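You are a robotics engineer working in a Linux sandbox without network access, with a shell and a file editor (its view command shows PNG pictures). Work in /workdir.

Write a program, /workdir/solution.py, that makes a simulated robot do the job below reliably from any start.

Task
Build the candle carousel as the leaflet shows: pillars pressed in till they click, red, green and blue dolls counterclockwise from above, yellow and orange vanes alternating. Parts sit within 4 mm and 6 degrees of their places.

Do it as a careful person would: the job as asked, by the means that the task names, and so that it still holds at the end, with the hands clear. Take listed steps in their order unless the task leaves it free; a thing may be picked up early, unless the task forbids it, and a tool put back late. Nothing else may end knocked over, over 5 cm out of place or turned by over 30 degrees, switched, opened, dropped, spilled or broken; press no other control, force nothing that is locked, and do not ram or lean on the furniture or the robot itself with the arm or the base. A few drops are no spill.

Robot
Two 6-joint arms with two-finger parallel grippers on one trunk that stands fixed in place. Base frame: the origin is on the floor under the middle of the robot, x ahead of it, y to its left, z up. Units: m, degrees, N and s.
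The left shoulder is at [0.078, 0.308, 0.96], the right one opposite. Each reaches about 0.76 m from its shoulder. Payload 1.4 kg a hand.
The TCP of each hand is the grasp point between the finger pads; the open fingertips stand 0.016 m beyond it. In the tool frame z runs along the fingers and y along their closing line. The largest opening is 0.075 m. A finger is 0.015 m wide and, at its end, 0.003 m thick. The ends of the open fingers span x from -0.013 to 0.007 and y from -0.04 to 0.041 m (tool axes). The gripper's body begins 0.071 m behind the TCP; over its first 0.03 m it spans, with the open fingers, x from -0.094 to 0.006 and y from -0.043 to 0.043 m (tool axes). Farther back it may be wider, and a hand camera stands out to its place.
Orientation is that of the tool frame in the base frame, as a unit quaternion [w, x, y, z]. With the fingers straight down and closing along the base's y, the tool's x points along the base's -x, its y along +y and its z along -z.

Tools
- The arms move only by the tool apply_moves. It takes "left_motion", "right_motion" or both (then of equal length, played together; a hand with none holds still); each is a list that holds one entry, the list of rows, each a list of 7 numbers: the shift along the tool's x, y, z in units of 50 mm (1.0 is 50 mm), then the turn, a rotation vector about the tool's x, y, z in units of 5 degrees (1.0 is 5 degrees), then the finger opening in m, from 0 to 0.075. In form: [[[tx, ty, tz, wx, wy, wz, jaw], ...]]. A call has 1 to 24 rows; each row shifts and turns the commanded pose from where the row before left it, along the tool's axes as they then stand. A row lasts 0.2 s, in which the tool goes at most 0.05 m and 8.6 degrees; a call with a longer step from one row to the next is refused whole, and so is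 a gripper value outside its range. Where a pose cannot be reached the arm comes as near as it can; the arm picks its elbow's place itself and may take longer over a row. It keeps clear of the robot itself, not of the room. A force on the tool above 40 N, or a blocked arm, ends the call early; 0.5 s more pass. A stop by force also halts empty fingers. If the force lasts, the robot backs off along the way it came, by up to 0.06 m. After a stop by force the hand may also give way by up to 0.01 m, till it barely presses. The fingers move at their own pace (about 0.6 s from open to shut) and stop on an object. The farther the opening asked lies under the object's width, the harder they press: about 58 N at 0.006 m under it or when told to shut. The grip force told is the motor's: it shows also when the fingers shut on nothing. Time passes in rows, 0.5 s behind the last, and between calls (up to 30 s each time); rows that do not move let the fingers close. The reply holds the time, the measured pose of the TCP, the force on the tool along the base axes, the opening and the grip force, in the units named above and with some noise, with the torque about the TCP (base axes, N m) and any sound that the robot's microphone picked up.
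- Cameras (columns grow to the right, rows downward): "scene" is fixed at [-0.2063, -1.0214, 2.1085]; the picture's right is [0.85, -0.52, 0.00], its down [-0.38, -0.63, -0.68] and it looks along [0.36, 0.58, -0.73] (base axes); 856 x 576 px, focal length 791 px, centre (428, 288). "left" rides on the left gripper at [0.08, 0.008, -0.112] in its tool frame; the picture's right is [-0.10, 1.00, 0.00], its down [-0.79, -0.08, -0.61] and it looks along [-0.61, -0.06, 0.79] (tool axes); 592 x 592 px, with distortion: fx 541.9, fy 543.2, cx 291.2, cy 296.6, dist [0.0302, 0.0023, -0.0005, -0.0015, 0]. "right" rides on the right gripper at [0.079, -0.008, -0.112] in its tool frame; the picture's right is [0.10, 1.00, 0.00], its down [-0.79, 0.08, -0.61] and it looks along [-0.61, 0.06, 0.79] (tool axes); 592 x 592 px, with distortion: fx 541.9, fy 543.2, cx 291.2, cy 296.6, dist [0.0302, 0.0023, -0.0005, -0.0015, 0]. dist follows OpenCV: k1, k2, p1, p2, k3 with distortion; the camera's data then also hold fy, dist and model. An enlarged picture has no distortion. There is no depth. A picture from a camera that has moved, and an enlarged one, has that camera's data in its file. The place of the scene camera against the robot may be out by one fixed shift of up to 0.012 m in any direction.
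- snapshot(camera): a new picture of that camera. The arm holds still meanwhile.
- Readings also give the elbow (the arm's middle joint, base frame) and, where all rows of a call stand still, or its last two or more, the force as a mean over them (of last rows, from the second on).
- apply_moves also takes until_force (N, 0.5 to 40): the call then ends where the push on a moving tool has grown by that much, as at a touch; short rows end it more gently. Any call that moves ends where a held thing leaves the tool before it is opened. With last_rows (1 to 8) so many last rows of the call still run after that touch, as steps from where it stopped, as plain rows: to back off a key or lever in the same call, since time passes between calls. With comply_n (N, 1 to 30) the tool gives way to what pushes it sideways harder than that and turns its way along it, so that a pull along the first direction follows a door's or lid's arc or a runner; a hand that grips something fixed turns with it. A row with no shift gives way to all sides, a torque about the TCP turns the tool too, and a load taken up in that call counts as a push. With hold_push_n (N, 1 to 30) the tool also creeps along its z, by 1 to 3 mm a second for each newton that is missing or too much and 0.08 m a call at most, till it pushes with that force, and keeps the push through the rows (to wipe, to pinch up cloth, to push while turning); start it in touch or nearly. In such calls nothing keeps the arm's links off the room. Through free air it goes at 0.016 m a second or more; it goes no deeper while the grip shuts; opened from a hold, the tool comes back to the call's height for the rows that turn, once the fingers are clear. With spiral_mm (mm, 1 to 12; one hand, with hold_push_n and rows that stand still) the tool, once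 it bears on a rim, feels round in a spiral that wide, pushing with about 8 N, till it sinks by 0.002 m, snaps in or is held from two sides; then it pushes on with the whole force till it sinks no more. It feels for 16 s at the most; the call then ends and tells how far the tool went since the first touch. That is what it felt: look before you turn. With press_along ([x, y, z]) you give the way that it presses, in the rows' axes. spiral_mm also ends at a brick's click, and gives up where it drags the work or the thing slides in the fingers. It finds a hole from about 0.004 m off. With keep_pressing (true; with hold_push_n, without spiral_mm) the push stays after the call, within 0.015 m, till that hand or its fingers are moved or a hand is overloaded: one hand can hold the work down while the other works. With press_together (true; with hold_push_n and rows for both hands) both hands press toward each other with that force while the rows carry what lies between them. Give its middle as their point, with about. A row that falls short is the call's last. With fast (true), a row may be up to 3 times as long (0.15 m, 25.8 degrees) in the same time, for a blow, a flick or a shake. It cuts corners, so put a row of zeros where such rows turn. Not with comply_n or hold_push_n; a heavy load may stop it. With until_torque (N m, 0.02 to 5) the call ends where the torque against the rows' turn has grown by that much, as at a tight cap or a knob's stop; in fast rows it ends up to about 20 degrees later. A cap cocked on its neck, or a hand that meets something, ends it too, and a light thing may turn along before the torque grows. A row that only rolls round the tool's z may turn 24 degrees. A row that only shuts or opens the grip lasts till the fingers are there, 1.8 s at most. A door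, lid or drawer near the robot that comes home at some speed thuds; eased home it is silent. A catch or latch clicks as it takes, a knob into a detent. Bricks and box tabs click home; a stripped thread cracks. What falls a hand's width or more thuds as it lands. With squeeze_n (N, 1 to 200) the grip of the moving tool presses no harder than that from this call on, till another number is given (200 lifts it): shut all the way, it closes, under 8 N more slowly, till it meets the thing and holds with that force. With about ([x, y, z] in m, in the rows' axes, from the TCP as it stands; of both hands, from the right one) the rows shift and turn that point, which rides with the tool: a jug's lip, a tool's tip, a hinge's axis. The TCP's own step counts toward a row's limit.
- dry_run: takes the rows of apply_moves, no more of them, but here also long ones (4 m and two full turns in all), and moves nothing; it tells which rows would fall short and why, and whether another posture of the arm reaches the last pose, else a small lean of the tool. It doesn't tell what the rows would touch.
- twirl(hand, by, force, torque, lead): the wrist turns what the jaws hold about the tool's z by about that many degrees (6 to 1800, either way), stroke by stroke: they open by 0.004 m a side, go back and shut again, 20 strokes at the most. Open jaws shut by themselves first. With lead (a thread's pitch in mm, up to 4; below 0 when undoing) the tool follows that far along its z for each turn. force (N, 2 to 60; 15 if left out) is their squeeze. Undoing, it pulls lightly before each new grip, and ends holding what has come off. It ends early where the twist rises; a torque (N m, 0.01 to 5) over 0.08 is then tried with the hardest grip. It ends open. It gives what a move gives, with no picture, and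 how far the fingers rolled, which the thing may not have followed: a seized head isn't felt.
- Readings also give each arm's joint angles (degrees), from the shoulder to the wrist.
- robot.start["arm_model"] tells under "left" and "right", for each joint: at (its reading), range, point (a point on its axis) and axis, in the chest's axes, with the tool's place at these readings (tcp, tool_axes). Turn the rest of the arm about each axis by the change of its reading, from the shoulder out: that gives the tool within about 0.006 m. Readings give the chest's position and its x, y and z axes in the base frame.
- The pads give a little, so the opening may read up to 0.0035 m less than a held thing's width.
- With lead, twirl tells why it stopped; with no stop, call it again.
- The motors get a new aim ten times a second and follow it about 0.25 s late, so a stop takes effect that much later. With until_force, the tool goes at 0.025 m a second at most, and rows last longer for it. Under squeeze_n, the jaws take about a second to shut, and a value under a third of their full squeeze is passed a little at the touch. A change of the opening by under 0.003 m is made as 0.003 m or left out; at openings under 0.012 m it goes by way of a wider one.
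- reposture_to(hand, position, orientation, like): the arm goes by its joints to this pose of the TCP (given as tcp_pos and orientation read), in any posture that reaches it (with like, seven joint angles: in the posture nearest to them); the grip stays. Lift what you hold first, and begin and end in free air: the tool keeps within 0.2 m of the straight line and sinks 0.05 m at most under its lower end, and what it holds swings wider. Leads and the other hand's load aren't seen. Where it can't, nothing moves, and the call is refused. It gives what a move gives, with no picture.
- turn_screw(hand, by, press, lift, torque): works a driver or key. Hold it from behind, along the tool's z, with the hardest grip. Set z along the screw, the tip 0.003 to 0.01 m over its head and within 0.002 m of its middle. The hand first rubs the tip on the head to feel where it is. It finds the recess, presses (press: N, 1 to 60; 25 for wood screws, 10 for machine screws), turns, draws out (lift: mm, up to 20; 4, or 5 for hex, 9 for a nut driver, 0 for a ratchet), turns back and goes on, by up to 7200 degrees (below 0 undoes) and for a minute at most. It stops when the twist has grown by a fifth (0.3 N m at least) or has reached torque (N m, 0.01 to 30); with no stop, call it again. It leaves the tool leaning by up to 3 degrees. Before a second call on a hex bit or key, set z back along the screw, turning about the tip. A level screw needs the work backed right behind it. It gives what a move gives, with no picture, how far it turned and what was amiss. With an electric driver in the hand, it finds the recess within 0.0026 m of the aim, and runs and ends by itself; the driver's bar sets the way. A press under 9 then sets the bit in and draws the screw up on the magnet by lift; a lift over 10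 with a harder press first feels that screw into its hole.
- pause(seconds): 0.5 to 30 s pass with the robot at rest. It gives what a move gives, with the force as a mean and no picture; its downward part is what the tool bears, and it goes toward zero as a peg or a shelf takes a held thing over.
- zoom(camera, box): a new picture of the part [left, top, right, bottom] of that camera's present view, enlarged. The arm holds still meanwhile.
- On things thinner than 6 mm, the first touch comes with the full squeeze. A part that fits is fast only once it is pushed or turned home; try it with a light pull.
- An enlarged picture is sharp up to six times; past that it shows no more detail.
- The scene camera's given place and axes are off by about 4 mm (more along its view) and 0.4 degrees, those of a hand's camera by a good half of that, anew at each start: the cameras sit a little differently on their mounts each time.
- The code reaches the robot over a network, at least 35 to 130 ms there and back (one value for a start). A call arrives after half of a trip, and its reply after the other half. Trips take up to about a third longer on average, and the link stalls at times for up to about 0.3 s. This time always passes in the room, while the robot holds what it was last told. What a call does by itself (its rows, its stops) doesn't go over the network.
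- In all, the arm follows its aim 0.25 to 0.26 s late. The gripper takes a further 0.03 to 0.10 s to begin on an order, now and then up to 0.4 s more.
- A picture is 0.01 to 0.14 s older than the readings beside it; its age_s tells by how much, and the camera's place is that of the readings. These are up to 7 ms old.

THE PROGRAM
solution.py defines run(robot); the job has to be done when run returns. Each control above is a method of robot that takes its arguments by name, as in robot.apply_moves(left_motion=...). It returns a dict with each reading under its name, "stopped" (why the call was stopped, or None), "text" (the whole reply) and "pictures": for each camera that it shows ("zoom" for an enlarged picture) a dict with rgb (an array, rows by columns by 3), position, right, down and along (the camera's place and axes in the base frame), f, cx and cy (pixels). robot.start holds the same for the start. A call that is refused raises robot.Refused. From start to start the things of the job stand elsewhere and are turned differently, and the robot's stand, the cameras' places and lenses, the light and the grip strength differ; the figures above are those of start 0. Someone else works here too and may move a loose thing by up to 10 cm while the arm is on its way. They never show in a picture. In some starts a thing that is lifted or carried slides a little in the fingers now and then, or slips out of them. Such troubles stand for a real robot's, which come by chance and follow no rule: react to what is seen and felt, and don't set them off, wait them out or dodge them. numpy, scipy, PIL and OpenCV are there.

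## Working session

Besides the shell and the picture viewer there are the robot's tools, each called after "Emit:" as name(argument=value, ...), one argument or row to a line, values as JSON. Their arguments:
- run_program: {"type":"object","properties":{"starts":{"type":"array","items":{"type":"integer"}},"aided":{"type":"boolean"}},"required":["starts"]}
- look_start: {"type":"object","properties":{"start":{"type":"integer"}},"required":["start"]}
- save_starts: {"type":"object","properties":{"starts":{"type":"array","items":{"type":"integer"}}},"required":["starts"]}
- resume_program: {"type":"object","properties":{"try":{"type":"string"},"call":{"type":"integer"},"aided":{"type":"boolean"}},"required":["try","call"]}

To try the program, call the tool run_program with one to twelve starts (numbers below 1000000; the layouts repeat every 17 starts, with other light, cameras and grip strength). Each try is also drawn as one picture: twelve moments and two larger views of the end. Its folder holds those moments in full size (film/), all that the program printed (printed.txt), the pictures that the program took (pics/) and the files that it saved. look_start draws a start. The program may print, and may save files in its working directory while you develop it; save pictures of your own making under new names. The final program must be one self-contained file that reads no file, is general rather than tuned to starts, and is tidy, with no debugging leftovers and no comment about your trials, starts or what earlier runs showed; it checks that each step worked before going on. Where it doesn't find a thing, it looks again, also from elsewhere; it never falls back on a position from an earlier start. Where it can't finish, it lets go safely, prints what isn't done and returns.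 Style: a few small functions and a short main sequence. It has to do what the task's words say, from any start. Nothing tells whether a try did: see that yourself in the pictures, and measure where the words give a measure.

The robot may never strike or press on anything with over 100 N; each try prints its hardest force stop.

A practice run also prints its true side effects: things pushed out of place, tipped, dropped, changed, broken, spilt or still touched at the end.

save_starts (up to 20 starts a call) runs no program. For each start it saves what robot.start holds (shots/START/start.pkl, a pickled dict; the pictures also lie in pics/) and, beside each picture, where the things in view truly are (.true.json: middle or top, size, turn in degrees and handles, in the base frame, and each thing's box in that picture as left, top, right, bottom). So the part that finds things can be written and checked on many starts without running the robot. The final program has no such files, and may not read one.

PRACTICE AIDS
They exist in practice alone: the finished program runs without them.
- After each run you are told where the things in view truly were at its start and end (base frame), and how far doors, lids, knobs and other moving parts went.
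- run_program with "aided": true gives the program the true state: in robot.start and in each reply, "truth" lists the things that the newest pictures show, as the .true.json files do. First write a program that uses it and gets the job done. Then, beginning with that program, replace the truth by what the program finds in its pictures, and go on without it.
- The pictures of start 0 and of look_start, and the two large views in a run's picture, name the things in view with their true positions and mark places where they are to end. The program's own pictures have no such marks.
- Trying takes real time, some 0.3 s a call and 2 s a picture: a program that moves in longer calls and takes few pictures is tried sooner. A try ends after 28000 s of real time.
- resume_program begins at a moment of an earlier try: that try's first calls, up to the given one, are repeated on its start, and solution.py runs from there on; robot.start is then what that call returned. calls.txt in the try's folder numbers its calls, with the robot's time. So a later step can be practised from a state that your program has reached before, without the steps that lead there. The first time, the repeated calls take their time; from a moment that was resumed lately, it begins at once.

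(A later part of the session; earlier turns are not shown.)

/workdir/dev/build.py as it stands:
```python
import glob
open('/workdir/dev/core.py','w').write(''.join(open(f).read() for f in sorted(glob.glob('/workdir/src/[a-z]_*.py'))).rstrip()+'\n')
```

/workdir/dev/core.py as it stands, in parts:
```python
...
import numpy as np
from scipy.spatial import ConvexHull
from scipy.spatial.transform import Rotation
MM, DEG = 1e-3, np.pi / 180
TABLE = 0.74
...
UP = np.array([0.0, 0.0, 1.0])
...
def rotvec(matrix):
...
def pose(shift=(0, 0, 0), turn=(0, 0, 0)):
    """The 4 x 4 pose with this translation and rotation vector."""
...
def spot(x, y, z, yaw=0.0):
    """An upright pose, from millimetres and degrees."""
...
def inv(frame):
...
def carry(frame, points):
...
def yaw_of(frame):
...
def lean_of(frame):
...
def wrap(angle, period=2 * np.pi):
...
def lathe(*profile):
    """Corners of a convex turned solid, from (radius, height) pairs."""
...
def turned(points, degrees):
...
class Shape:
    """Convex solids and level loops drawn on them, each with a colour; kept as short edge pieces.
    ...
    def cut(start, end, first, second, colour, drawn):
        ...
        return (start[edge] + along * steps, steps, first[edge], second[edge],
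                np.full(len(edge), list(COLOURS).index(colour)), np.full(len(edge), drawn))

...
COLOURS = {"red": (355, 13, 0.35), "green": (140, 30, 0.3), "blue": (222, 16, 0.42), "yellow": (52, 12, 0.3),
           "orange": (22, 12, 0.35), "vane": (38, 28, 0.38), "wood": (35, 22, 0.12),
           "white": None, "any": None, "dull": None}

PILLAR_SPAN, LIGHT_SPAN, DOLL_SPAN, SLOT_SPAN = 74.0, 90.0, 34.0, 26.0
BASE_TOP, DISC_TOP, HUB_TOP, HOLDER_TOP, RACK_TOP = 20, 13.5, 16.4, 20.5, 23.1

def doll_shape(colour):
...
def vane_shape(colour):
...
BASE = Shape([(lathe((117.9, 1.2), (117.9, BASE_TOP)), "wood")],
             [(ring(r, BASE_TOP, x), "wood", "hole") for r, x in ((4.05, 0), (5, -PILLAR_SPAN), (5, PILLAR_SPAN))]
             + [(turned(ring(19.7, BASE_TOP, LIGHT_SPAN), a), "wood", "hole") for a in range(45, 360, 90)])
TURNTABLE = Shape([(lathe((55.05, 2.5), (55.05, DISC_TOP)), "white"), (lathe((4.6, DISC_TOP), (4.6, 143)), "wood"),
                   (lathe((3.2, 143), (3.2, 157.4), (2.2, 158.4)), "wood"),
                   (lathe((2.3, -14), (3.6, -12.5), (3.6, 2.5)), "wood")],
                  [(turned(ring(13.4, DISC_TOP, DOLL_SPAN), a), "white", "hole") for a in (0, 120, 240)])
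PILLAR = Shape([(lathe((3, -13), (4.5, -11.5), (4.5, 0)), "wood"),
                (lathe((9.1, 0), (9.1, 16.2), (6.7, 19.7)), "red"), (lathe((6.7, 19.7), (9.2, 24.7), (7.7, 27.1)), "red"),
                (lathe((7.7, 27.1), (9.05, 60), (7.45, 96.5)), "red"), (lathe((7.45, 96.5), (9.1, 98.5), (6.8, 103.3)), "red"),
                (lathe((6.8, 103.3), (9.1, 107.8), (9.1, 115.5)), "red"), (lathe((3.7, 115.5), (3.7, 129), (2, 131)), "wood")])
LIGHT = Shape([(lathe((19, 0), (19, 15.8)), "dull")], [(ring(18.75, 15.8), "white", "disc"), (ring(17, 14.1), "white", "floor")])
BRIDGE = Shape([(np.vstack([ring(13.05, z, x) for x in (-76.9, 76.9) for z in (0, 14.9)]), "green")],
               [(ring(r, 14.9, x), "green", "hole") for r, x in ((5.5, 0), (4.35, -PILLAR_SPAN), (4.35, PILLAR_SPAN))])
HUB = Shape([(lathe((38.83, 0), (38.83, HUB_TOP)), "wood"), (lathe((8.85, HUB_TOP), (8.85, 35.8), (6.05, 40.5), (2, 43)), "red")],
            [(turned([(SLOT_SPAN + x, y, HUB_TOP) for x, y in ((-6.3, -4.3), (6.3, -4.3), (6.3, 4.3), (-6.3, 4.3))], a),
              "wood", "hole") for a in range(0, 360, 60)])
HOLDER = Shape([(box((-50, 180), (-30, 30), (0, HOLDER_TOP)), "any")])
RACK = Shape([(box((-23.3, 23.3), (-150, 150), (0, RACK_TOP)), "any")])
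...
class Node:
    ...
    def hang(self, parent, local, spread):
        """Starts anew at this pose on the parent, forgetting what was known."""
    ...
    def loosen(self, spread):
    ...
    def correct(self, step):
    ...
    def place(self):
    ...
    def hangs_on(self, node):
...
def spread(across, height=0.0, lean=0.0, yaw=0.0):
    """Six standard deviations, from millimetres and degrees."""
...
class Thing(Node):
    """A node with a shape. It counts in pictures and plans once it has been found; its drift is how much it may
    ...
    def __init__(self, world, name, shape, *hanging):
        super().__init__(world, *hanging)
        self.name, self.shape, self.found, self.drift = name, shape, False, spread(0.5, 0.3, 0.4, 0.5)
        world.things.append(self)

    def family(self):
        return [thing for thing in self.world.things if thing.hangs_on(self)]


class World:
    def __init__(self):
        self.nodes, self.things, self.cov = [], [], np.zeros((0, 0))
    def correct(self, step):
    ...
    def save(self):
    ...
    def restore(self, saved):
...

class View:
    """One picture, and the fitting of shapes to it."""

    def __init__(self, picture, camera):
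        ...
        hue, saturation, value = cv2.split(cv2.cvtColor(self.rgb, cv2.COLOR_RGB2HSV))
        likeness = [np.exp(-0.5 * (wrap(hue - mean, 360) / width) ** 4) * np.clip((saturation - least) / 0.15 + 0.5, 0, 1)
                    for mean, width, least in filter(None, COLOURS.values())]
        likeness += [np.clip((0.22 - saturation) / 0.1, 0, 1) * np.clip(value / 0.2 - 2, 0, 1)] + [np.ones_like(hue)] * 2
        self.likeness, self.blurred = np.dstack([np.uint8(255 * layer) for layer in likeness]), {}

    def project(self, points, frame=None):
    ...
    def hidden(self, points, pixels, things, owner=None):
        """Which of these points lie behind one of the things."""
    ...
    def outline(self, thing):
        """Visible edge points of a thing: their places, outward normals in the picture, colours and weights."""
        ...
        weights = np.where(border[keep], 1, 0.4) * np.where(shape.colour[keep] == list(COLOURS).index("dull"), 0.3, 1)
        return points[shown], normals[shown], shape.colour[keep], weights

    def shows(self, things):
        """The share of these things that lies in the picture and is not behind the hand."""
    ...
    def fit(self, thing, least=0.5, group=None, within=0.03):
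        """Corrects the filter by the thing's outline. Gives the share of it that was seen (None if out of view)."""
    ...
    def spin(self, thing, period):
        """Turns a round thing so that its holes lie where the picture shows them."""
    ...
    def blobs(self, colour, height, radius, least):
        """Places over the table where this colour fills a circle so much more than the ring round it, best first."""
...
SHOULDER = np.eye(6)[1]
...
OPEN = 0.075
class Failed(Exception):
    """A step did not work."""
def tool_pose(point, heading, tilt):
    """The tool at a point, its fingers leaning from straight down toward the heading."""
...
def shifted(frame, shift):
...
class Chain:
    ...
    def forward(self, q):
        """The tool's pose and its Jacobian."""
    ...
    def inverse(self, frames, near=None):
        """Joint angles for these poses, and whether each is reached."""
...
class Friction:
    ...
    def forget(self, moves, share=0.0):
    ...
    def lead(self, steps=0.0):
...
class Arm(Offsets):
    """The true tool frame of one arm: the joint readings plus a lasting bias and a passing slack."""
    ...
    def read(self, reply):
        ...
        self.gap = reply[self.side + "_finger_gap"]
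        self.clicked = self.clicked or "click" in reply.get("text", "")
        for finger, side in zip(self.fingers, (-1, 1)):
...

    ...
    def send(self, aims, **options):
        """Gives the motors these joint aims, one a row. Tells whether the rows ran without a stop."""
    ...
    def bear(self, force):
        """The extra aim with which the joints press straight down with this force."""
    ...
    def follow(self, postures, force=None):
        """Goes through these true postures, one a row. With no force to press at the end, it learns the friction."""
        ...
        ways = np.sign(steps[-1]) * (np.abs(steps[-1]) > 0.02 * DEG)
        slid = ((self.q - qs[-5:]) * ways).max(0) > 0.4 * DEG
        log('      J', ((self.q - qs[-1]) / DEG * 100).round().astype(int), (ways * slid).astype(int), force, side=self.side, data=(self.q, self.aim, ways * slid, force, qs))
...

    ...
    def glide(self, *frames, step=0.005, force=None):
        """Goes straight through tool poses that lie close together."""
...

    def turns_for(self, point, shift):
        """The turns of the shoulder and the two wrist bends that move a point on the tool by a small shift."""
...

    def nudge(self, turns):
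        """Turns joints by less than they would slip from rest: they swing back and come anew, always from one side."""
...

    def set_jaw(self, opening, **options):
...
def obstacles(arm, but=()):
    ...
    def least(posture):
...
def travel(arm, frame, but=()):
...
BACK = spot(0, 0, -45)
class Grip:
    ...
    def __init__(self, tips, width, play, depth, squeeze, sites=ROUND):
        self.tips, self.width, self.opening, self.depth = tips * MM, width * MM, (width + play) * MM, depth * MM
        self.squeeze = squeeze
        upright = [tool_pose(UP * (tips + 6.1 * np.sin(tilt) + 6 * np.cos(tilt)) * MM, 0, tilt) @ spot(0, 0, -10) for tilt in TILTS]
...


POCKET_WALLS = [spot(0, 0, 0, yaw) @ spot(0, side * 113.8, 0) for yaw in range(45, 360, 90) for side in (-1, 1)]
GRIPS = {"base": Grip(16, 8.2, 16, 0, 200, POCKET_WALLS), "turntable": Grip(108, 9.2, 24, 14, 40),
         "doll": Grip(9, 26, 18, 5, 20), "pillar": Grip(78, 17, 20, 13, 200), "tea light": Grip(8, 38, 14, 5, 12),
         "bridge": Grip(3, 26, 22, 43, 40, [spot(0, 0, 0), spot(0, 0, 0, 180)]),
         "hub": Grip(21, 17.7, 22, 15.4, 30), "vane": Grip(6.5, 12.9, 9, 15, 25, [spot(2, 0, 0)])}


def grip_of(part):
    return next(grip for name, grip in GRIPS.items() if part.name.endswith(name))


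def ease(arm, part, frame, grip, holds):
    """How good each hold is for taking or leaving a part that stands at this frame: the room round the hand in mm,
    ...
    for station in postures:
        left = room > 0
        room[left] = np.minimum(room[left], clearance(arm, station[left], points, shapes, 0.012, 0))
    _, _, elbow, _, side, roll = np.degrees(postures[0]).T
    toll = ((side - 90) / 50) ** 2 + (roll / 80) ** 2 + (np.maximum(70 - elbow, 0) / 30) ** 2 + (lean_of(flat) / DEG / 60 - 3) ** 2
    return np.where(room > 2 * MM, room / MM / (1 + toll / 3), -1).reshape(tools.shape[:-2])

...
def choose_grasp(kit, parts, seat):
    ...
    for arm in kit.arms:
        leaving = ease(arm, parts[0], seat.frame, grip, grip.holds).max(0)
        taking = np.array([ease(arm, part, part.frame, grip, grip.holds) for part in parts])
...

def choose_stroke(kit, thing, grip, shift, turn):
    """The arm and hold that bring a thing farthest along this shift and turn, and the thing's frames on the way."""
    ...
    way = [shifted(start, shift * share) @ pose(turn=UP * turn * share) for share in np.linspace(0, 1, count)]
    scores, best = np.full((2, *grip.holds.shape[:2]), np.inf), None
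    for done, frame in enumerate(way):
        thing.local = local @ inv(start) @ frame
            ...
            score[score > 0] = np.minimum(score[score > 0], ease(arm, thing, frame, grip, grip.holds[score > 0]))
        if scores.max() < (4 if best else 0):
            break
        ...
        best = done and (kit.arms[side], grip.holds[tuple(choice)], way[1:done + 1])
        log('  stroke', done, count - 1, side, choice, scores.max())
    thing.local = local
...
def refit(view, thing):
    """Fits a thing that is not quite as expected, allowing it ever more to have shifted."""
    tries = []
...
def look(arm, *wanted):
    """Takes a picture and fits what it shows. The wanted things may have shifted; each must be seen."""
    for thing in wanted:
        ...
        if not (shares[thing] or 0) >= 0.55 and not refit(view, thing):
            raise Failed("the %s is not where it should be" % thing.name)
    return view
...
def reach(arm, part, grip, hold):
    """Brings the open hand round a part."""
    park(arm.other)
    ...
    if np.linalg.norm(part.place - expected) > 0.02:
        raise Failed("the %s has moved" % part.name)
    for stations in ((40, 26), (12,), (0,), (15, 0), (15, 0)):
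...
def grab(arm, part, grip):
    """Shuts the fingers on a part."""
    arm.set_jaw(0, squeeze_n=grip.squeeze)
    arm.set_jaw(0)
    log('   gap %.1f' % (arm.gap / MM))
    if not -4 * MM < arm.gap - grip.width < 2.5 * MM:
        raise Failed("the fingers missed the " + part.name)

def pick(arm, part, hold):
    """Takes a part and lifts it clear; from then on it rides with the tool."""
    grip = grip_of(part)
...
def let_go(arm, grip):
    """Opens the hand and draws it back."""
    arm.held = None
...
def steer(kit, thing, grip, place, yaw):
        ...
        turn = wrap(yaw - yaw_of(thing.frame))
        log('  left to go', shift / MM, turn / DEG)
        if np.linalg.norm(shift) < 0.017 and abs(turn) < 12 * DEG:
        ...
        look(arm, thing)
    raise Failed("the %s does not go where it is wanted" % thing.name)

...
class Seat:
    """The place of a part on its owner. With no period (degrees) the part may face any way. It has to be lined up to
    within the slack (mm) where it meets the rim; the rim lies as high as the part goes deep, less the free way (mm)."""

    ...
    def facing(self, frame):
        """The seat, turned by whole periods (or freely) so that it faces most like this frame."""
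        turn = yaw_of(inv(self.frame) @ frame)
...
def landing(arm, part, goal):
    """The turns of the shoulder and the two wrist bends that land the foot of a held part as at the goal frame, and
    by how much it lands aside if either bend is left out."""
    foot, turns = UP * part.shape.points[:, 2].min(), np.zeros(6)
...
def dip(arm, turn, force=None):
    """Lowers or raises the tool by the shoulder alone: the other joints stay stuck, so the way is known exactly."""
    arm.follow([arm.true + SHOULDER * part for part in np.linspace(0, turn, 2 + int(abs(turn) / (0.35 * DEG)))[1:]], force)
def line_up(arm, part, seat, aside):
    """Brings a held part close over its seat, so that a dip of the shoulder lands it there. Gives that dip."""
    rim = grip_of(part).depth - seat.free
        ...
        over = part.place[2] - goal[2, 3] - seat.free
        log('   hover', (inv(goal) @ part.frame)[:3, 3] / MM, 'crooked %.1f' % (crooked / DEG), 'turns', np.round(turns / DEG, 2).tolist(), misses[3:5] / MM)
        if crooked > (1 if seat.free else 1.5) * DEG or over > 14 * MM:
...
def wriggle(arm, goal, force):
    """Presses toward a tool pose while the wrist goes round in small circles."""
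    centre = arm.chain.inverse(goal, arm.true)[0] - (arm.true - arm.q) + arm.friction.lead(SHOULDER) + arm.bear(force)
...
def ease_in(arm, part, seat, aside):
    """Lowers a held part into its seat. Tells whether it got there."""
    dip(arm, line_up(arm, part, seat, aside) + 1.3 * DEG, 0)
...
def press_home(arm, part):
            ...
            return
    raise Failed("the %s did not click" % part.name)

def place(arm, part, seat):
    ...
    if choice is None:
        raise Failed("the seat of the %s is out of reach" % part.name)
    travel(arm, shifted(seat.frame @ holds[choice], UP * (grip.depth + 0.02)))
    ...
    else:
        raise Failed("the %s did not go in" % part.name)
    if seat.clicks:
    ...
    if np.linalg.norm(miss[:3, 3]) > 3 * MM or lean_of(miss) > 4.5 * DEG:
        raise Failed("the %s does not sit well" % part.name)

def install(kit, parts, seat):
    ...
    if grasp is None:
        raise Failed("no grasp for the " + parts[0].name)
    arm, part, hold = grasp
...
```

```bash
cd /workdir && cp -r src dev/src_018 && python3 - <<'E'
import re
def sub(f,a,b,n=1):
    s=open('src/'+f).read(); assert s.count(a)>=1,(f,a); open('src/'+f,'w').write(s.replace(a,b) if n==0 else s.replace(a,b,n))
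# shapes
sub('b_shapes.py','BASE_TOP, DISC_TOP, HUB_TOP, HOLDER_TOP, RACK_TOP = 20, 13.5, 16.4, 20.5, 23.1','BASE_TOP, DISC_TOP, PILLAR_TOP, SHAFT_TOP, HUB_TOP, HOLDER_TOP, RACK_TOP = 20, 13.5, 116.3, 144, 16.4, 20.2, 23.1')
s=open('src/b_shapes.py').read()
a=s.index('PILLAR = Shape(');b=s.index('LIGHT = Shape(')
s=s[:a]+'''PILLAR = Shape([(lathe((3, -13), (4.5, -11.5), (4.5, 0)), "wood"), (lathe((3.75, PILLAR_TOP), (3.75, 130), (2, 132)), "wood")]
               + [(lathe(*profile), "red") for profile in (
                   [(9.2, 0), (9.2, 16.3), (6.75, 19.9)], [(6.75, 19.9), (9.3, 24.9), (7.8, 27.3)],
                   [(7.8, 27.3), (9.15, 60.5), (7.5, 97.3)], [(7.5, 97.3), (9.2, 99.3), (6.85, 104.1)],
                   [(6.85, 104.1), (9.2, 108.6), (9.2, PILLAR_TOP)])])
'''+s[b:]
s=s.replace('(4.6, 143)), "wood")','(4.6, SHAFT_TOP)), "wood")').replace('lathe((3.2, 143), (3.2, 157.4), (2.2, 158.4))','lathe((3.2, SHAFT_TOP), (3.2, 158.4), (2.2, 159.4))')
open('src/b_shapes.py','w').write(s)
# seeing
sub('c_world.py','''        return points[shown], normals[shown], shape.colour[keep], weights
''','''        shaded = np.linalg.norm(points[shown] - carry(self.camera.parent.frame, SHADE), axis=1) < 0.075
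        return points[shown], normals[shown], np.where(shaded, layer("any"), shape.colour[keep]), weights

    def tint(self, thing):
        """How much more yellow than orange a thing looks."""
        points, normals, _, _ = self.outline(thing)
        x, y = (self.project(points) - 2 * normals + 0.5).astype(int).T
        return np.sum(self.likeness[y, x, layer("yellow")] / 255 - self.likeness[y, x, layer("orange")] / 255)
''')
sub('c_world.py','list(COLOURS).index(','layer(',0)
sub('c_world.py','class View:\n','SHADE = np.array([-0.04, 0, -0.066])  # round this point of the hand, things are too dark to show their colour\n\n\nclass View:\n')
sub('a_geom.py','list(COLOURS).index(','layer(',0)
sub('b_shapes.py','''"dull": None}
''','''"dull": None}
layer = list(COLOURS).index
''')
sub('c_world.py','likeness = [np.exp','likeness = [np.exp')
sub('c_world.py','np.uint8(255 * layer) for layer in likeness','np.uint8(255 * share) for share in likeness')
sub('c_world.py','''    def family(self):
        return [thing for thing in self.world.things if thing.hangs_on(self)]
''','''    def family(self):
        return [thing for thing in self.world.things if thing.hangs_on(self)]

    def root(self):
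        return self if self.parent is None else self.parent.root()
'''.replace('''    def root(self):
        return self if self.parent is None else self.parent.root()
''','''    def root(self):
        """The thing on the table or in a hand that carries this one."""
        return self.parent.root() if isinstance(self.parent, Thing) else self
'''))
sub('c_world.py','self.name, self.shape, self.found, self.drift = name, shape, False, spread(0.5, 0.3, 0.4, 0.5)','self.name, self.shape, self.drift = name, shape, spread(0.5, 0.3, 0.4, 0.5)\n        self.found = self.built_in = False')
# arm
sub('d_arm.py','self.clicked or "click" in reply.get("text", "")','self.clicked or any(sound in reply.get("text", "") for sound in ("click", "snap"))')
sub('d_arm.py','slid = ((self.q - qs[-5:]) * ways)','slid = ((qs[-1] - qs[-5:]) * ways)')
s=open('src/d_arm.py').read()
a=s.index('    def turns_for(');b=s.index('    def nudge(')
open('src/d_arm.py','w').write(s[:a]+s[b:])
E
cat > src/e_kit.py <<'E'


# ---------------------------------------------------------------- finding the parts

HAND = "finger", "palm", "camera"


class Loose(Thing):
    """A thing that stands on the table, and the patch of colour by which it is picked out."""

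    def __init__(self, world, name, shape, patch, yaws=(0,), period=None, slip=8, ahead=0):
        super().__init__(world, name, shape)
        self.patch, self.yaws, self.period, self.slip, self.ahead = patch, yaws, period, slip, ahead
        self.drift = spread(1, 0.05, 0.02, 0.5 * bool(period or len(yaws) > 1))


class Kit:
    """The robot's arms and all the parts."""

    def __init__(self, robot):
        world = self.world = World()
        self.arms = self.left, self.right = Arm(world, robot, "left"), Arm(world, robot, "right")
        self.left.other, self.right.other = self.right, self.left
        turns = np.array([0, -20, 20, -40, 40, -60, 60, -80, 80])
        self.base = Loose(world, "base", BASE, ("wood", 20, 100, 0.55), [-90], 180, 25)
        self.holder = Loose(world, "holder", HOLDER, ("white", 34, 55, 0.55), turns - 90, slip=12)
        self.rack = Loose(world, "rack", RACK, ("vane", 35, 100, 0.18), turns[:5], slip=40, ahead=50)
        self.bridge = Loose(world, "bridge", BRIDGE, ("green", 15, 40, 0.3), turns - 90, slip=35)
        self.hub = Loose(world, "hub", HUB, ("wood", 16, 39, 0.55), period=60)
        self.dolls = [Loose(world, colour + " doll", doll_shape(colour), (colour, 26, 18, 0.35)) for colour in ("red", "green", "blue")]
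        self.lights = [Loose(world, "tea light", LIGHT, ("white", 15, 18, 0.55), slip=4) for _ in range(4)]
        self.turntable = Thing(world, "turntable", TURNTABLE, self.holder, spot(0, 0, HOLDER_TOP), spread(0.3, 0.4, 0.4))
        self.pillars = [Thing(world, "pillar", PILLAR, self.holder, spot(x, 0, HOLDER_TOP), spread(0.4, 0.4, 0.7)) for x in (150, 95)]
        self.vanes = [Thing(world, "vane", vane_shape("vane"), self.rack, spot(0, y, RACK_TOP) @ pose(turn=[0, DEG, 0]),
                            spread(0.4, 0.4, 1, 1)) for y in range(125, -126, -50)]

    def missing(self):
        return [thing for thing in self.world.things if thing.parent is None and not thing.found]


def candidates(view, thing):
    """Places in a picture that have the thing's colour and that no other known thing accounts for."""
    places, eye = view.blobs(*thing.patch), view.camera.place
    ground = eye + (places - eye) * (TABLE + 2 * MM - eye[2]) / (places[:, 2:] - eye[2])
    others = [other for other in view.world.things if other.found and not other.hangs_on(thing)]
    return places[~view.hidden(ground, view.project(ground), others)]


def guesses(view, thing, near):
    """Frames at which to look for a loose thing, each with how far it may lie from there."""
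    places = [place for place in candidates(view, thing)
              if near is None or np.linalg.norm((place - near)[:2]) < 0.13 + thing.ahead * MM]
    known = thing.place.any()
    yaws = [yaw_of(thing.frame)] if known and len(thing.family()) > 1 else np.radians(thing.yaws)
    frames = [(pose([*place[:2], TABLE], UP * yaw) @ spot(-thing.ahead, 0, 0), thing.slip * MM) for yaw in yaws for place in places[:3]]
    return frames + [(pose([*thing.place[:2], TABLE], UP * yaw_of(thing.frame)), 0.04)] * int(known and thing.slip > 10)


def seek(view, thing, near=None):
    """Looks for a loose thing anywhere in a picture, or within a hand's width of a place."""
    world, family = view.world, thing.family()
    before, known, best = world.save(), thing.found, (0.62, None)
    for member in family:
        member.found = True
    for frame, slip in guesses(view, thing, near):
        world.restore(before)
        thing.hang(None, frame, spread(100, 0.1, 0.05, 5 * (len(thing.yaws) > 1 or len(family) > 1)))
        if view.shows(family) < 0.5 or (view.fit(thing, 0.35, family, slip) or 0) < 0.35:
            continue
        if thing.period and len(family) == 1:
            view.spin(thing, thing.period)
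        thing.loosen(3 * thing.drift)
        share = view.fit(thing, 0.35, family) or 0
        if share > best[0] and view.shows(family) > 0.65:
            best = share, world.save()
        if best[0] > 0.7:
            break
    world.restore(best[1] or before)
    for member in family:
        member.found = known or best[1] is not None
    return best[1] is not None


def track(view, wanted=()):
    """Fits the wanted things, and before them all others that the picture shows well. Gives the share seen of each."""
    things = [thing for thing in view.world.things if thing.found and thing.name not in HAND and thing not in wanted]
    sizes = {thing: view.outline(thing)[3].sum() for thing in things}
    things = [thing for thing in sorted(things, key=sizes.get, reverse=True)
              if sizes[thing] > 100 or (sizes[thing] > 20 and view.shows([thing]) > 0.6)]
    return {thing: view.fit(thing, 0.55) for thing in things + list(wanted)}


def lookout(arm, x, y):
    """A tool pose high over this place, looking outward from the shoulder and as steeply down as the arm allows."""
    shoulder = arm.chain.points[0]
    frames = np.array([tool_pose([x, y, 1.01], np.arctan2(y - shoulder[1], x - shoulder[0]), tilt * DEG) for tilt in range(4, 50, 2)])
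    return frames[arm.posture(frames)[1].argmax()]


def name_vanes(view, vanes):
    """Tells the yellow vanes from the orange ones."""
    for rank, vane in enumerate(sorted(vanes, key=view.tint)):
        vane.name = "orange vane" if rank < 3 else "yellow vane"
    log('NOTE tints', [round(view.tint(vane)) for vane in vanes])


def survey(kit):
    """Looks over the table from above until every part is found."""
    for places in (((0.38, 0.12), (0.43, 0.32), (0.27, 0.36)), ((0.42, 0.2), (0.4, 0.48), (0.25, 0.22))):
        for arm, side in ((kit.left, 1), (kit.right, -1)):
            for x, y in places:
                travel(arm, lookout(arm, x, side * y))
                view = arm.view()
                view.fit(arm.fingers[0], 0.65, arm.fingers)
                track(view)
                for thing in kit.missing():
                    seek(view, thing)
                if kit.rack.found and kit.vanes[0].name == "vane" and view.shows(kit.vanes) > 0.8:
                    name_vanes(view, kit.vanes)
        if not kit.missing() and kit.vanes[0].name != "vane":
            return
    raise Failed("not found: " + ", ".join(thing.name for thing in kit.missing()))
E
python3 - <<'E'
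import re
def sub(f,a,b,n=1):
    s=open('/workdir/src/'+f).read(); assert s.count(a)>=1,(f,a); open('/workdir/src/'+f,'w').write(s.replace(a,b) if n==0 else s.replace(a,b,n))
s=open('/workdir/src/f_plan.py').read()
a=s.index('POCKET_WALLS =');b=s.index('def grip_of')
s=s[:a]+'''POCKET_WALLS = [spot(0, 0, 0, yaw) @ spot(0, side * 113.8, 0) for yaw in range(45, 360, 90) for side in (-1, 1)]
GRIPS = {"base": Grip(15.2, 8.2, 16, 0, 200, POCKET_WALLS), "turntable": Grip(108, 9.2, 24, 14, 40),
         "doll": Grip(9, 26, 18, 5, 20), "pillar": Grip(78, 17, 20, 13, 200), "tea light": Grip(8, 38, 14, 5, 12),
         "bridge": Grip(3, 26, 22, 43, 40, [spot(0, 0, 0), spot(0, 0, 0, 180)]),
         "hub": Grip(21, 17.7, 22, 15.4, 30), "vane": Grip(7.5, 12.9, 6, 15, 25, [spot(3, 0, 0)])}
BRIDGE_HOOK = Grip(4, 0, 60, 0, 0, [spot(0, side * 31, 0, side * 90) for side in (-1, 1)])


'''+s[b:]
s=s.replace('def ease(arm, part, frame, grip, holds):','def ease(arm, part, frame, grip, holds, least=1.5 * MM):')
s=s.replace('left = room > 0\n','left = room > least\n').replace('np.where(room > 2 * MM, room / MM / (1 + toll / 3), -1)','np.where(room > least, (room - least + MM) / MM / (1 + toll / 3), -1)')
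s=s.replace('''ease(arm, parts[0], seat.frame, grip, grip.holds).max(0)''','''ease(arm, parts[0], seat.frame, grip, seat.turns[:, None] @ grip.holds[0]).max(0)''')
a=s.index('def choose_stroke');b=s.index('    scores, best = np.full((2')
s=s[:a]+'''def way_of(thing, shift, turn):
    """A thing's frames as it is shifted and turned."""
    count = int(2 + abs(turn) / (15 * DEG) + np.linalg.norm(shift) / 0.03)
    return [shifted(thing.frame, shift * share) @ pose(turn=UP * turn * share) for share in np.linspace(0, 1, count)]


def choose_stroke(kit, thing, grip, way):
    """The free arm and the hold that bring a thing farthest along a way, and that much of the way."""
    start, local = thing.frame, thing.local
'''+s[b:]
s=s.replace('''    scores, best = np.full((2, *grip.holds.shape[:2]), np.inf), None
''','''    scores, best = np.array([np.full(grip.holds.shape[:2], -1 if arm.held else np.inf) for arm in kit.arms]), None
''').replace('if scores.max() < (4 if best else 0):','if scores.max() < (grip.opening / 0.007 if best else 0):').replace('done, count - 1,','done, len(way) - 1,')
s=s.replace('(grip.opening / 0.007 if best else 0)','(min(3.5, (grip.opening - grip.width) / MM / 4) if best else 0)')
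s=s.rstrip()+'''


def roomiest(kit, thing, frames, wanted):
    """Of these frames for a thing on the table, the one with the most room round it; else the nearest to the wanted."""
    others = cKDTree(obstacles(kit.left, thing.family() + kit.right.parts))
    return max(frames, key=lambda frame: min(others.query(carry(frame, thing.shape.points))[0].min(), 0.022)
               - 0.2 * np.linalg.norm(frame[:3, 3] - wanted[:3, 3]) - 0.02 * abs(yaw_of(inv(wanted) @ frame)))
'''
open('/workdir/src/f_plan.py','w').write(s)
sub('a_geom.py','import ConvexHull','import ConvexHull, cKDTree')
E
cat > src/g_hand.py <<'E'


# ---------------------------------------------------------------- handling

def refit(view, thing):
    """Fits a thing that is not quite as expected, allowing it ever more to have shifted."""
    tries = []
    for wider in (0, 3, 8):
        before = view.world.save()
        thing.loosen(thing.drift * wider)
        tries.append(((view.fit(thing, 0.4) or 0) - 0.01 * wider, view.world.save()))
        view.world.restore(before)
    share, state = max(tries, key=lambda entry: entry[0])
    if share > 0.42:
        view.world.restore(state)
    return share > 0.42 or (thing.root().parent is None and seek(view, thing.root(), thing.root().place))


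def look(arm, *wanted):
    """Takes a picture and fits what it shows. The wanted things may have shifted; each must be seen."""
    if arm.held and arm.gap < grip_of(arm.held).width - 6 * MM:
        raise Failed("the %s slipped out of the fingers" % arm.held.name)
    for thing in wanted:
        thing.loosen(thing.drift)
    view = arm.view()
    shares = track(view, wanted)
    for thing in wanted:
        if not (shares[thing] or 0) >= 0.55 and not refit(view, thing):
            for member in thing.root().family():
                member.found = member is arm.held
            raise Failed("the %s is not where it should be" % thing.name)
    return view


def park(arm):
    rest = lookout(arm, 0.27, np.sign(arm.chain.points[0, 1]) * 0.36)
    if np.linalg.norm(arm.place - rest[:3, 3]) > 0.05:
        travel(arm, rest)


def reach(arm, part, grip, hold):
    """Brings the open hand round a part."""
    park(arm.other)
    arm.jaw = grip.opening
    travel(arm, part.frame @ hold @ BACK @ spot(0, 0, -15))
    near_enough = np.clip((grip.opening - grip.width) / 4, 1.5 * MM, 3 * MM)
    expected = part.place
    look(arm, part)
    for stations in ((40, 26), (12,), (0,), (15, 0), (15, 0), (15, 0)):
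        if np.linalg.norm(part.place - expected) > 0.02:
            raise Failed("the %s has moved" % part.name)
        arm.glide(*(part.frame @ hold @ spot(0, 0, -back) for back in stations), step=0.003 + stations[-1] * 1e-4)
        look(arm, part)
        goal = part.frame @ hold
        miss = inv(goal) @ arm.frame
        log('   miss', miss[:3, 3] / MM, rotvec(miss[:3, :3]) / DEG, 'z %.1f' % ((arm.place[2] - goal[2, 3]) / MM))
        if np.linalg.norm(miss[:3, 3]) < near_enough and abs(arm.place[2] - goal[2, 3]) < 1.6 * MM:
            return


def grab(arm, part, grip):
    """Shuts the fingers on a part."""
    arm.set_jaw(0, squeeze_n=grip.squeeze)
    arm.set_jaw(0)
    log('   gap %.1f' % (arm.gap / MM))
    if not -4 * MM < arm.gap - grip.width < 2.5 * MM:
        arm.set_jaw(grip.opening)
        raise Failed("the fingers missed the " + part.name)


def pick(arm, part, hold):
    """Takes a part and lifts it clear; from then on it rides with the tool."""
    grip = grip_of(part)
    reach(arm, part, grip, hold)
    local, keyed = inv(arm.frame) @ part.frame, len(grip.holds) < 3
    grab(arm, part, grip)
    local[1, 3] = 0
    part.hang(arm, local, spread(1, 1, 1.5, 1.5 * keyed))
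    arm.held, arm.clicked, part.drift = part, False, spread(0.3, 0.3, 0.4, 0.4 * keyed)
    start = arm.frame
    arm.glide(shifted(start, UP * (grip.depth + 0.002)), step=0.003, force=0)
    arm.glide(shifted(start, UP * (grip.depth + 0.02)), force=0)
    arm.friction.forget(5)
    look(arm, part)


def let_go(arm, grip):
    """Opens the hand and draws it back."""
    arm.held = None
    arm.set_jaw(grip.opening)
    arm.set_jaw(grip.opening)
    arm.glide(arm.frame @ spot(0, 0, -15), arm.frame @ BACK, step=0.006)


def drag(arm, thing, way):
    """Takes a thing that the hand holds or touches through these frames, without lifting it."""
    local, movable = inv(thing.frame) @ arm.frame, thing.parent is None
    arm.glide(*(frame @ local for frame in way), step=0.008, force=0)
    behind = arm.chain.inverse(way[-1] @ local, arm.true)[0] - arm.true
    arm.follow([arm.true + behind * share for share in (1, 1.4, 1.8)], 0)
    moved = inv(thing.frame) @ arm.frame @ inv(local)
    thing.correct(np.r_[moved[:2, 3] * movable, 0, 0, 0, yaw_of(moved)])
    thing.loosen(spread(6 * movable, yaw=6))


def steer(kit, thing, grip, goal):
    """Slides or turns a thing, stroke by stroke, to about this frame. A grip with no squeeze only pushes."""
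    for _ in range(6):
        shift = (goal[:3, 3] - thing.place) * [1, 1, 0] * (thing.parent is None)
        turn = wrap(yaw_of(goal) - yaw_of(thing.frame))
        log('  left to go', shift / MM, turn / DEG)
        if np.linalg.norm(shift) < 0.017 and abs(turn) < 12 * DEG:
            return
        arm, hold, way = choose_stroke(kit, thing, grip, way_of(thing, shift, turn))
        reach(arm, thing, grip, hold)
        if grip.squeeze:
            grab(arm, thing, grip)
        drag(arm, thing, way)
        let_go(arm, grip)
        look(arm, thing)
    raise Failed("the %s does not go where it is wanted" % thing.name)


# ---------------------------------------------------------------- putting in

class Seat:
    """The place of a part on its owner. With no period (degrees) the part may face any way. It has to be lined up to
    within the slack (mm) where it meets the rim; the rim lies as high as the part goes deep, less the free way (mm)."""

    def __init__(self, owner, local, period=None, slack=0.5, free=0, clicks=False):
        self.owner, self.local, self.period = owner, local, period and period * DEG
        self.slack, self.free, self.clicks = slack * MM, free * MM, clicks
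        self.turns = np.array([spot(0, 0, 0, yaw) for yaw in range(0, 360, period or 12)])

    @property
    def frame(self):
        return self.owner.frame @ self.local

    def facing(self, frame):
        """The seat, turned by whole periods (or freely) so that it faces most like this frame."""
        turn = yaw_of(inv(self.frame) @ frame)
        return self.frame @ pose(turn=UP * (turn - wrap(turn, self.period) if self.period else turn))

    def height(self, part):
        return (inv(self.frame) @ part.frame)[2, 3]

    def rim(self, part):
        return grip_of(part).depth - self.free

    def holds(self, part):
        """Whether the part sits well here."""
        miss = inv(self.facing(part.frame)) @ part.frame
        return np.linalg.norm(miss[:3, 3]) < 3.2 * MM and np.linalg.norm(rotvec(miss[:3, :3])) < 5 * DEG


def landing(arm, part, goal):
    """The turns of the shoulder and the two wrist bends that land the foot of a held part as at the goal frame, and
    by how much it lands aside if either bend is left out."""
    foot, turns = UP * part.shape.points[:, 2].min(), np.zeros(6)
    for _ in range(3):
        frame, jacobian = arm.chain.forward(arm.true + turns)
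        point = carry(frame @ part.local, foot)
        lever = jacobian[:3] + np.cross(jacobian[3:].T, point - frame[:3, 3]).T
        turns[[1, 3, 4]] += np.linalg.solve(lever[:, [1, 3, 4]], carry(goal, foot) - point)
    return turns, np.linalg.norm(lever - np.outer(lever[:, 1], lever[2] / lever[2, 1]), axis=0) * np.abs(turns)


def dip(arm, turn, force=None):
    """Lowers or raises the tool by the shoulder alone: the other joints stay stuck, so the way is known exactly."""
    arm.follow([arm.true + SHOULDER * part for part in np.linspace(0, turn, 2 + int(abs(turn) / (0.35 * DEG)))[1:]], force)


def line_up(arm, part, seat, aside):
    """Brings a held part close over its seat, so that a dip of the shoulder lands it there. Gives that dip."""
    for count in range(16):
        look(arm, seat.owner, part)
        goal = shifted(seat.facing(part.frame), UP * seat.rim(part) + aside)
        if np.linalg.norm((goal[:3, 3] - part.place)[:2]) > 0.025:
            raise Failed("the seat of the %s has moved" % part.name)
        turns, misses = landing(arm, part, goal)
        posture = arm.chain.inverse(goal @ inv(part.local), arm.true)[0]
        crooked = np.linalg.norm(rotvec((inv(goal) @ arm.chain.forward(arm.true + turns)[0] @ part.local)[:3, :3]))
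        over = part.place[2] - goal[2, 3] - seat.free
        log('   hover', (inv(goal) @ part.frame)[:3, 3] / MM, 'crooked %.1f' % (crooked / DEG), 'turns', np.round(turns / DEG, 2).tolist(), misses[3:5] / MM)
        if crooked > (1 if seat.free else 1.5) * DEG or over > 14 * MM:
            arm.nudge(posture - arm.true - SHOULDER * (seat.free + 7 * MM) / -arm.chain.forward(posture)[1][2, 1])
        elif misses.max() < seat.slack * (1 + count / 15):
            break
        elif over < 2 * MM:
            dip(arm, -0.8 * DEG)
        else:
            arm.nudge(turns * (misses > 0.7 * seat.slack))
    return turns[1]


def wriggle(arm, goal, force):
    """Presses toward a tool pose while the wrist goes round in small circles."""
    centre = arm.chain.inverse(goal, arm.true)[0] - (arm.true - arm.q) + arm.friction.lead(SHOULDER) + arm.bear(force)
    angles = np.arange(13) * np.pi / 3
    size = (1.6 + 0.9 * np.sin(angles / 4)) * DEG
    circle = np.outer(size * np.cos(angles), np.eye(6)[3]) + np.outer(size * np.sin(angles), np.eye(6)[4])
    arm.send([*(centre + circle), centre, centre])


def ease_in(arm, part, seat, aside):
    """Lowers a held part into its seat. Tells whether it got there."""
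    dip(arm, line_up(arm, part, seat, aside) + 1.3 * DEG, 0)
    log('   dipped', (inv(seat.frame) @ part.frame)[:3, 3] / MM)
    for attempt in range(4):
        look(arm, seat.owner, part)
        log('   seen', (inv(seat.frame) @ part.frame)[:3, 3] / MM, rotvec((inv(seat.facing(part.frame)) @ part.frame)[:3, :3]) / DEG)
        if seat.height(part) < (5 if seat.clicks else 1.8) * MM:
            return True
        if seat.height(part) > seat.rim(part) - 2 * MM or attempt == 3:
            return False
        goal = seat.facing(part.frame) @ inv(part.local)
        if attempt:
            wriggle(arm, goal, 3)
        else:
            arm.glide(goal, step=0.003, force=3)


def press_home(arm, part):
    for force in (12, 20, 27, 33, 33):
        if not arm.clicked:
            arm.follow([arm.true], force)
            log('   pressed', force, arm.clicked, part.place / MM)
    if not arm.clicked:
        raise Failed("the %s did not click" % part.name)


def put_in(arm, part, seat):
    """Carries a held part to its seat and puts it in. After a miss it lifts the part and aims a little differently,
    mostly along the line of sight, where the pictures tell least."""
    grip, random, aside = grip_of(part), np.random.default_rng(), np.zeros(3)
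    holds = seat.turns @ inv(part.local)
    choice = best_of(ease(arm, part, seat.frame, grip, holds, -2 * MM))
    if choice is None:
        raise Failed("the seat of the %s is out of reach" % part.name)
    park(arm.other)
    travel(arm, shifted(seat.frame @ holds[choice], UP * (grip.depth + 0.02)))
    part.loosen(3 * part.drift)
    for attempt in range(12):
        if ease_in(arm, part, seat, aside):
            return seat.clicks and press_home(arm, part)
        sight = arm.camera.place - part.place
        misjudged = np.clip((seat.height(part) - seat.rim(part)) / sight[2], -0.01, 0.01) * random.uniform(0, 1)
        aside = (sight * misjudged + random.normal(size=3) * seat.slack * min(attempt / 3, 1.5)) * [1, 1, 0]
        dip(arm, (grip.depth + 0.007 - seat.height(part)) / arm.chain.forward(arm.q)[1][2, 1])
    raise Failed("the %s did not go in" % part.name)


def leave(arm, part, seat):
    """Lets go of a part in its seat and checks how it sits."""
    part.hang(seat.owner, inv(seat.owner.frame) @ seat.facing(part.frame), part.drift * 2)
    let_go(arm, grip_of(part))
    look(arm, seat.owner, part)
    miss = inv(seat.facing(part.frame)) @ part.frame
    log('   sits', miss[:3, 3] / MM, rotvec(miss[:3, :3]) / DEG)
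    if not seat.holds(part):
        raise Failed("the %s does not sit well" % part.name)
    part.built_in = seat


def fetch(kit, parts, seat):
    """Takes one of these like parts for the seat, first of all one that sits badly there. Gives the arm and the part."""
    for arm in kit.arms:
        if arm.held in parts:
            return arm, arm.held
    parts = [part for part in parts if not part.built_in]
    grasp = choose_grasp(kit, [part for part in parts if part.parent is seat.owner] or parts, seat)
    if grasp is None:
        raise Failed("no grasp for the " + parts[0].name)
    pick(*grasp)
    return grasp[:2]


def install(kit, parts, seat):
    arm, part = fetch(kit, parts, seat)
    put_in(arm, part, seat)
    leave(arm, part, seat)
    return arm
E
cat > src/h_main.py <<'E'


# ---------------------------------------------------------------- the leaflet's steps

def bearing(seat):
    """In which direction a seat lies from its owner's middle."""
    return np.arctan2(*(seat.frame[:3, 3] - seat.owner.place)[1::-1])


def renumber(thing, period, yaw):
    """Counts the like seats of a round thing from the one that lies nearest to this direction (degrees)."""
    off = yaw_of(thing.frame) - yaw * DEG
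    thing.correct(np.r_[np.zeros(5), wrap(off, period * DEG) - off])


def begin(kit):
    for arm in kit.arms:
        arm.glide(lookout(arm, *arm.place[:2]), step=0.03)
    survey(kit)


def turn_base(kit, yaw):
    """Sets the base near the front edge, where both hands reach into it."""
    frames = [spot(485, y, TABLE / MM, yaw) for y in range(0, 81, 5)]
    steer(kit, kit.base, GRIPS["base"], roomiest(kit, kit.base, frames, frames[8]))


def fit_turntable(kit):
    arm = install(kit, [kit.turntable], Seat(kit.base, spot(0, 0, BASE_TOP), slack=0.7))
    arm.view().spin(kit.turntable, 120)
    kit.turntable.drift = spread(0.2, 0.1, 0.3, 2)
    renumber(kit.turntable, 120, 145)


def fit_doll(kit, number):
    seat = Seat(kit.turntable, spot(0, 0, 0, 120 * number) @ spot(DOLL_SPAN, 0, DISC_TOP - 5))
    beyond = wrap(bearing(seat) - 150 * DEG)
    if abs(beyond) > 70 * DEG:
        steer(kit, kit.turntable, GRIPS["turntable"], kit.turntable.frame @ pose(turn=UP * (np.sign(beyond) * 45 * DEG - beyond)))
    install(kit, [kit.dolls[number]], seat)


def fit_pillar(kit, side):
    install(kit, kit.pillars, Seat(kit.base, spot(side * PILLAR_SPAN, 0, BASE_TOP), slack=0.7, clicks=True))


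def fit_light(kit, angle):
    install(kit, kit.lights, Seat(kit.base, spot(0, 0, 0, angle) @ spot(LIGHT_SPAN, 0, BASE_TOP - 5), slack=0.35))


def fit_bridge(kit):
    bridge, seat = kit.bridge, Seat(kit.base, spot(0, 0, BASE_TOP + PILLAR_TOP), 180, 0.5, free=15.4)
    if bridge.parent is None and not choose_grasp(kit, [bridge], seat):
        renumber(bridge, 180, -90)
        frames = [spot(x, y, TABLE / MM, yaw) for x in (560, 580, 600) for y in range(250, 311, 20) for yaw in (-68, -112)]
        steer(kit, bridge, BRIDGE_HOOK, roomiest(kit, bridge, frames, bridge.frame))
    install(kit, [bridge], seat)
    kit.turntable.drift = spread(0.1, 0.05, 0.05, 2)


def fit_hub(kit):
    arm = install(kit, [kit.hub], Seat(kit.turntable, spot(0, 0, SHAFT_TOP)))
    arm.view().spin(kit.hub, 60)
    kit.hub.drift = spread(0.15, 0.1, 0.4, 1.5)
    renumber(kit.hub, 60, 45)


def fit_vane(kit, number):
    """Puts a vane into the slot that faces the right hand's way, and by it turns the next slot there."""
    seat = Seat(kit.hub, spot(0, 0, 0, 60 * number) @ spot(SLOT_SPAN, 0, HUB_TOP), 360, 0.25)
    handles = [vane.local @ GRIPS["vane"].sites[0] for vane in kit.vanes if vane.built_in]
    if not handles:
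        renumber(kit.hub, 60, 45)
    elif abs(wrap(bearing(seat) - 45 * DEG)) > 35 * DEG:
        steer(kit, kit.hub, Grip(7.5, 12.9, 6, 0, 25, handles), kit.hub.frame @ pose(turn=UP * wrap(55 * DEG - bearing(seat))))
    arm, vane = fetch(kit, [vane for vane in kit.vanes if vane.name.startswith(("yellow", "orange")[number % 2])], seat)
    put_in(arm, vane, seat)
    if number < 5:
        drag(arm, kit.hub, way_of(kit.hub, 0 * UP, -bearing(seat))[1:])
    leave(arm, vane, seat)


# ---------------------------------------------------------------- when things go wrong

def recover(kit):
    """After a step has failed: frees the hands, and looks for whatever is no longer where it was."""
    for arm in kit.arms:
        if arm.held and arm.gap < grip_of(arm.held).width - 6 * MM:
            arm.held.hang(None, arm.held.frame, np.zeros(6))
            arm.held.found, arm.held = False, None
        if not arm.held:
            arm.set_jaw(min(arm.gap + 0.006, OPEN))
    for arm in kit.arms:
        park(arm)
    if kit.missing():
        survey(kit)


def persist(kit, step, *details):
    """Does a step, and after a failure does it again."""
    for attempt in range(5):
        try:
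            if attempt:
                recover(kit)
            return step(kit, *details)
        except Failed as trouble:
            log('TROUBLE', trouble)
            last = trouble
    raise last
E
sed -i 's/        self.squeeze = squeeze$/        self.squeeze, self.sites = squeeze, sites/' src/f_plan.py
cat > dev/sol_steps.py <<'E'
import sys,os
sys.path.insert(0,'/workdir/dev')
import harness,core
from core import *
from harness import log,trace
for n in 'travel reach grab pick let_go steer line_up wriggle press_home put_in leave drag recover survey'.split(): trace(n)
def steps(k):
    c=core;s=int(os.getcwd().split('start')[-1])
    a=[(c.begin,),(c.turn_base,-45),(c.fit_turntable,)];d=[(c.fit_doll,n) for n in range(3)];p=[(c.fit_pillar,-1),(c.fit_pillar,1)]
    l=[(c.fit_light,225),(c.fit_light,315),(c.turn_base,133),(c.fit_light,45),(c.fit_light,135)]
    b=[(c.fit_bridge,),(c.fit_hub,)];v=[(c.fit_vane,n) for n in range(6)]
    L={5:a+p+b+v[:2],16:a+p+b+v[:2],13:a+p+l,0:a+p+l}.get(s,a+d+p+l+b+v)
    return [lambda x=x:c.persist(k,*x) for x in L]
def run(robot):
    harness.run(robot,steps)
E
cd dev; python3 build.py; cp sol_steps.py ../solution.py
cat > t8.py <<'E'
from rp import *
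import plan2
core.log=print
for run in('018_start0','018_start1','018_start5','018_start13'):
    for n in (11,13,15)+(10,12,14):
        if not os.path.exists(D(run)+'/st/%04d.pkl'%n): continue
        k,v=state(run,n)
        track(v)
        for t in k.missing(): seek(v,t)
        if k.rack.found: print(run,n,'%.2f'%v.shows(k.vanes),[round(v.tint(x)) for x in k.vanes])
core.log=lambda *a,**k:None
for s in(0,2,3,7,12,14,15,16):
    k,T=plan2.layout(s);b=k.bridge;seat=Seat(k.base, spot(0, 0, BASE_TOP + PILLAR_TOP), 180, 0.5, free=15.4)
    for a,y in((k.right,-.36),(k.left,.36)): a.q=a.chain.inverse(lookout(a,.27,y))[0]
    if choose_grasp(k,[b],seat): print(s,'ok');continue
    frames = [spot(x, y, TABLE / MM, yaw) for x in (560, 580, 600) for y in range(250, 311, 20) for yaw in (-68, -112)]
    g=roomiest(k,b,frames,b.frame);w=way_of(b,(g[:3,3]-b.place),wrap(yaw_of(g)-yaw_of(b.frame)));a,h,way=choose_stroke(k,b,BRIDGE_HOOK,w)
    p0=b.place*1e3;b.local=g@pose([0,0,0]);print(s,p0,g[:3,3]*1e3,round(yaw_of(g)/DEG),len(way),len(w)-1,round(180-lean_of(h)/DEG),bool(choose_grasp(k,[b],seat)))
E
python3 t8.py
```

```text
018_start0 14 0.89 [47, -153, -122, -127, 107, 103]
018_start1 14 0.78 [0, -115, -138, -93, 120, 109]
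018_start5 14 0.77 [0, -99, -147, -100, 120, 113]
018_start13 14 0.88 [47, -148, -108, -126, 108, 105]Traceback (most recent call last):
  File "/workdir/dev/t8.py", line 17, in <module>
    g=roomiest(k,b,frames,b.frame);w=way_of(b,(g[:3,3]-b.place),wrap(yaw_of(g)-yaw_of(b.frame)));a,h,way=choose_stroke(k,b,BRIDGE_HOOK,w)
                                                                                                         ~~~~~~~~~~~~~^^^^^^^^^^^^^^^^^^^
  File "/workdir/dev/core.py", line 1013, in choose_stroke
    score[score > 0] = np.minimum(score[score > 0], ease(arm, thing, frame, grip, grip.holds[score > 0]))
                                                    ~~~~^^^^^^^^^^^^^^^^^^^^^^^^^^^^^^^^^^^^^^^^^^^^^^^^
  File "/workdir/dev/core.py", line 970, in ease
    postures, reached = arm.posture(np.array([flat, shifted(flat, UP * (grip.depth + 0.008)), flat @ BACK]))
                        ~~~~~~~~~~~^^^^^^^^^^^^^^^^^^^^^^^^^^^^^^^^^^^^^^^^^^^^^^^^^^^^^^^^^^^^^^^^^^^^^^^^^
  File "/workdir/dev/core.py", line 693, in posture
    q, reached = self.chain.inverse(frames)
                 ~~~~~~~~~~~~~~~~~~^^^^^^^^
  File "/workdir/dev/core.py", line 546, in inverse
    if np.abs(error).max() < 1e-6:
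       ~~~~~~~~~~~~~~~~~^^
    return umr_maximum(a, axis, None, out, keepdims, initial, where)
ValueError: zero-size array to reduction operation maximum which has no identity
```

```bash
cd /workdir && cat > dev/sub.py <<'E'
def sub(f,a,b,n=1):
    p='/workdir/src/'+f;s=open(p).read(); assert s.count(a)>=1,(f,a); open(p,'w').write(s.replace(a,b) if n==0 else s.replace(a,b,n))
def between(f,a,b,new):
    p='/workdir/src/'+f;s=open(p).read();i=s.index(a);j=s.index(b,i) if b else len(s);open(p,'w').write(s[:i]+new+s[j:])
E
cd dev; python3 - <<'E'
from sub import *
sub('f_plan.py','''            score[score > 0] = np.minimum(score[score > 0], ease(arm, thing, frame, grip, grip.holds[score > 0]))
''','''            if score.max() > 0:
                score[score > 0] = np.minimum(score[score > 0], ease(arm, thing, frame, grip, grip.holds[score > 0]))
''')
between('e_kit.py','def name_vanes','def survey','')
sub('e_kit.py','''                if kit.rack.found and kit.vanes[0].name == "vane" and view.shows(kit.vanes) > 0.8:
                    name_vanes(view, kit.vanes)
        if not kit.missing() and kit.vanes[0].name != "vane":
''','''                kit.tints += [view.tint(vane) if vane.found else 0 for vane in kit.vanes]
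        if not kit.missing() and (np.abs(kit.tints) > 20).sum() >= 5:
''')
sub('e_kit.py','''for y in range(125, -126, -50)]
''','''for y in range(125, -126, -50)]
        self.tints = np.zeros(6)
''')
sub('h_main.py','''    survey(kit)


def turn_base''','''    survey(kit)
    for rank, index in enumerate(kit.tints.argsort()):
        kit.vanes[index].name = "orange vane" if rank < 3 else "yellow vane"
    log('NOTE tints', kit.tints.round())


def turn_base''')
E
python3 build.py; sed -i '4,9d' t8.py; sed -i 's/^for run in.*//' t8.py; python3 t8.py
```

```text
  File "/workdir/dev/t8.py", line 4
    if k.rack.found: print(run,n,'%.2f'%v.shows(k.vanes),[round(v.tint(x)) for x in k.vanes])
IndentationError: unexpected indent
```

```bash
cd /workdir/dev; sed -i '4d' t8.py; python3 t8.py
```

```text
0 [639. 271. 740.] [600. 270. 740.] -68 2 2 40 True
2 [646. 302. 740.] [600. 270. 740.] -68 4 4 40 True
3 [656. 288. 740.] [600. 290. 740.] -112 4 4 40 True
7 [588. 256. 740.] [580. 250. 740.] -68 3 3 28 True
12 [638. 273. 740.] [600. 270. 740.] -112 3 3 36 True
14 [640. 302. 740.] [600. 310. 740.] -112 3 3 36 True
15 [618. 279. 740.] [600. 270. 740.] -112 2 2 32 True
16 [693. 291. 740.] [600. 290. 740.] -112 5 5 52 True
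```

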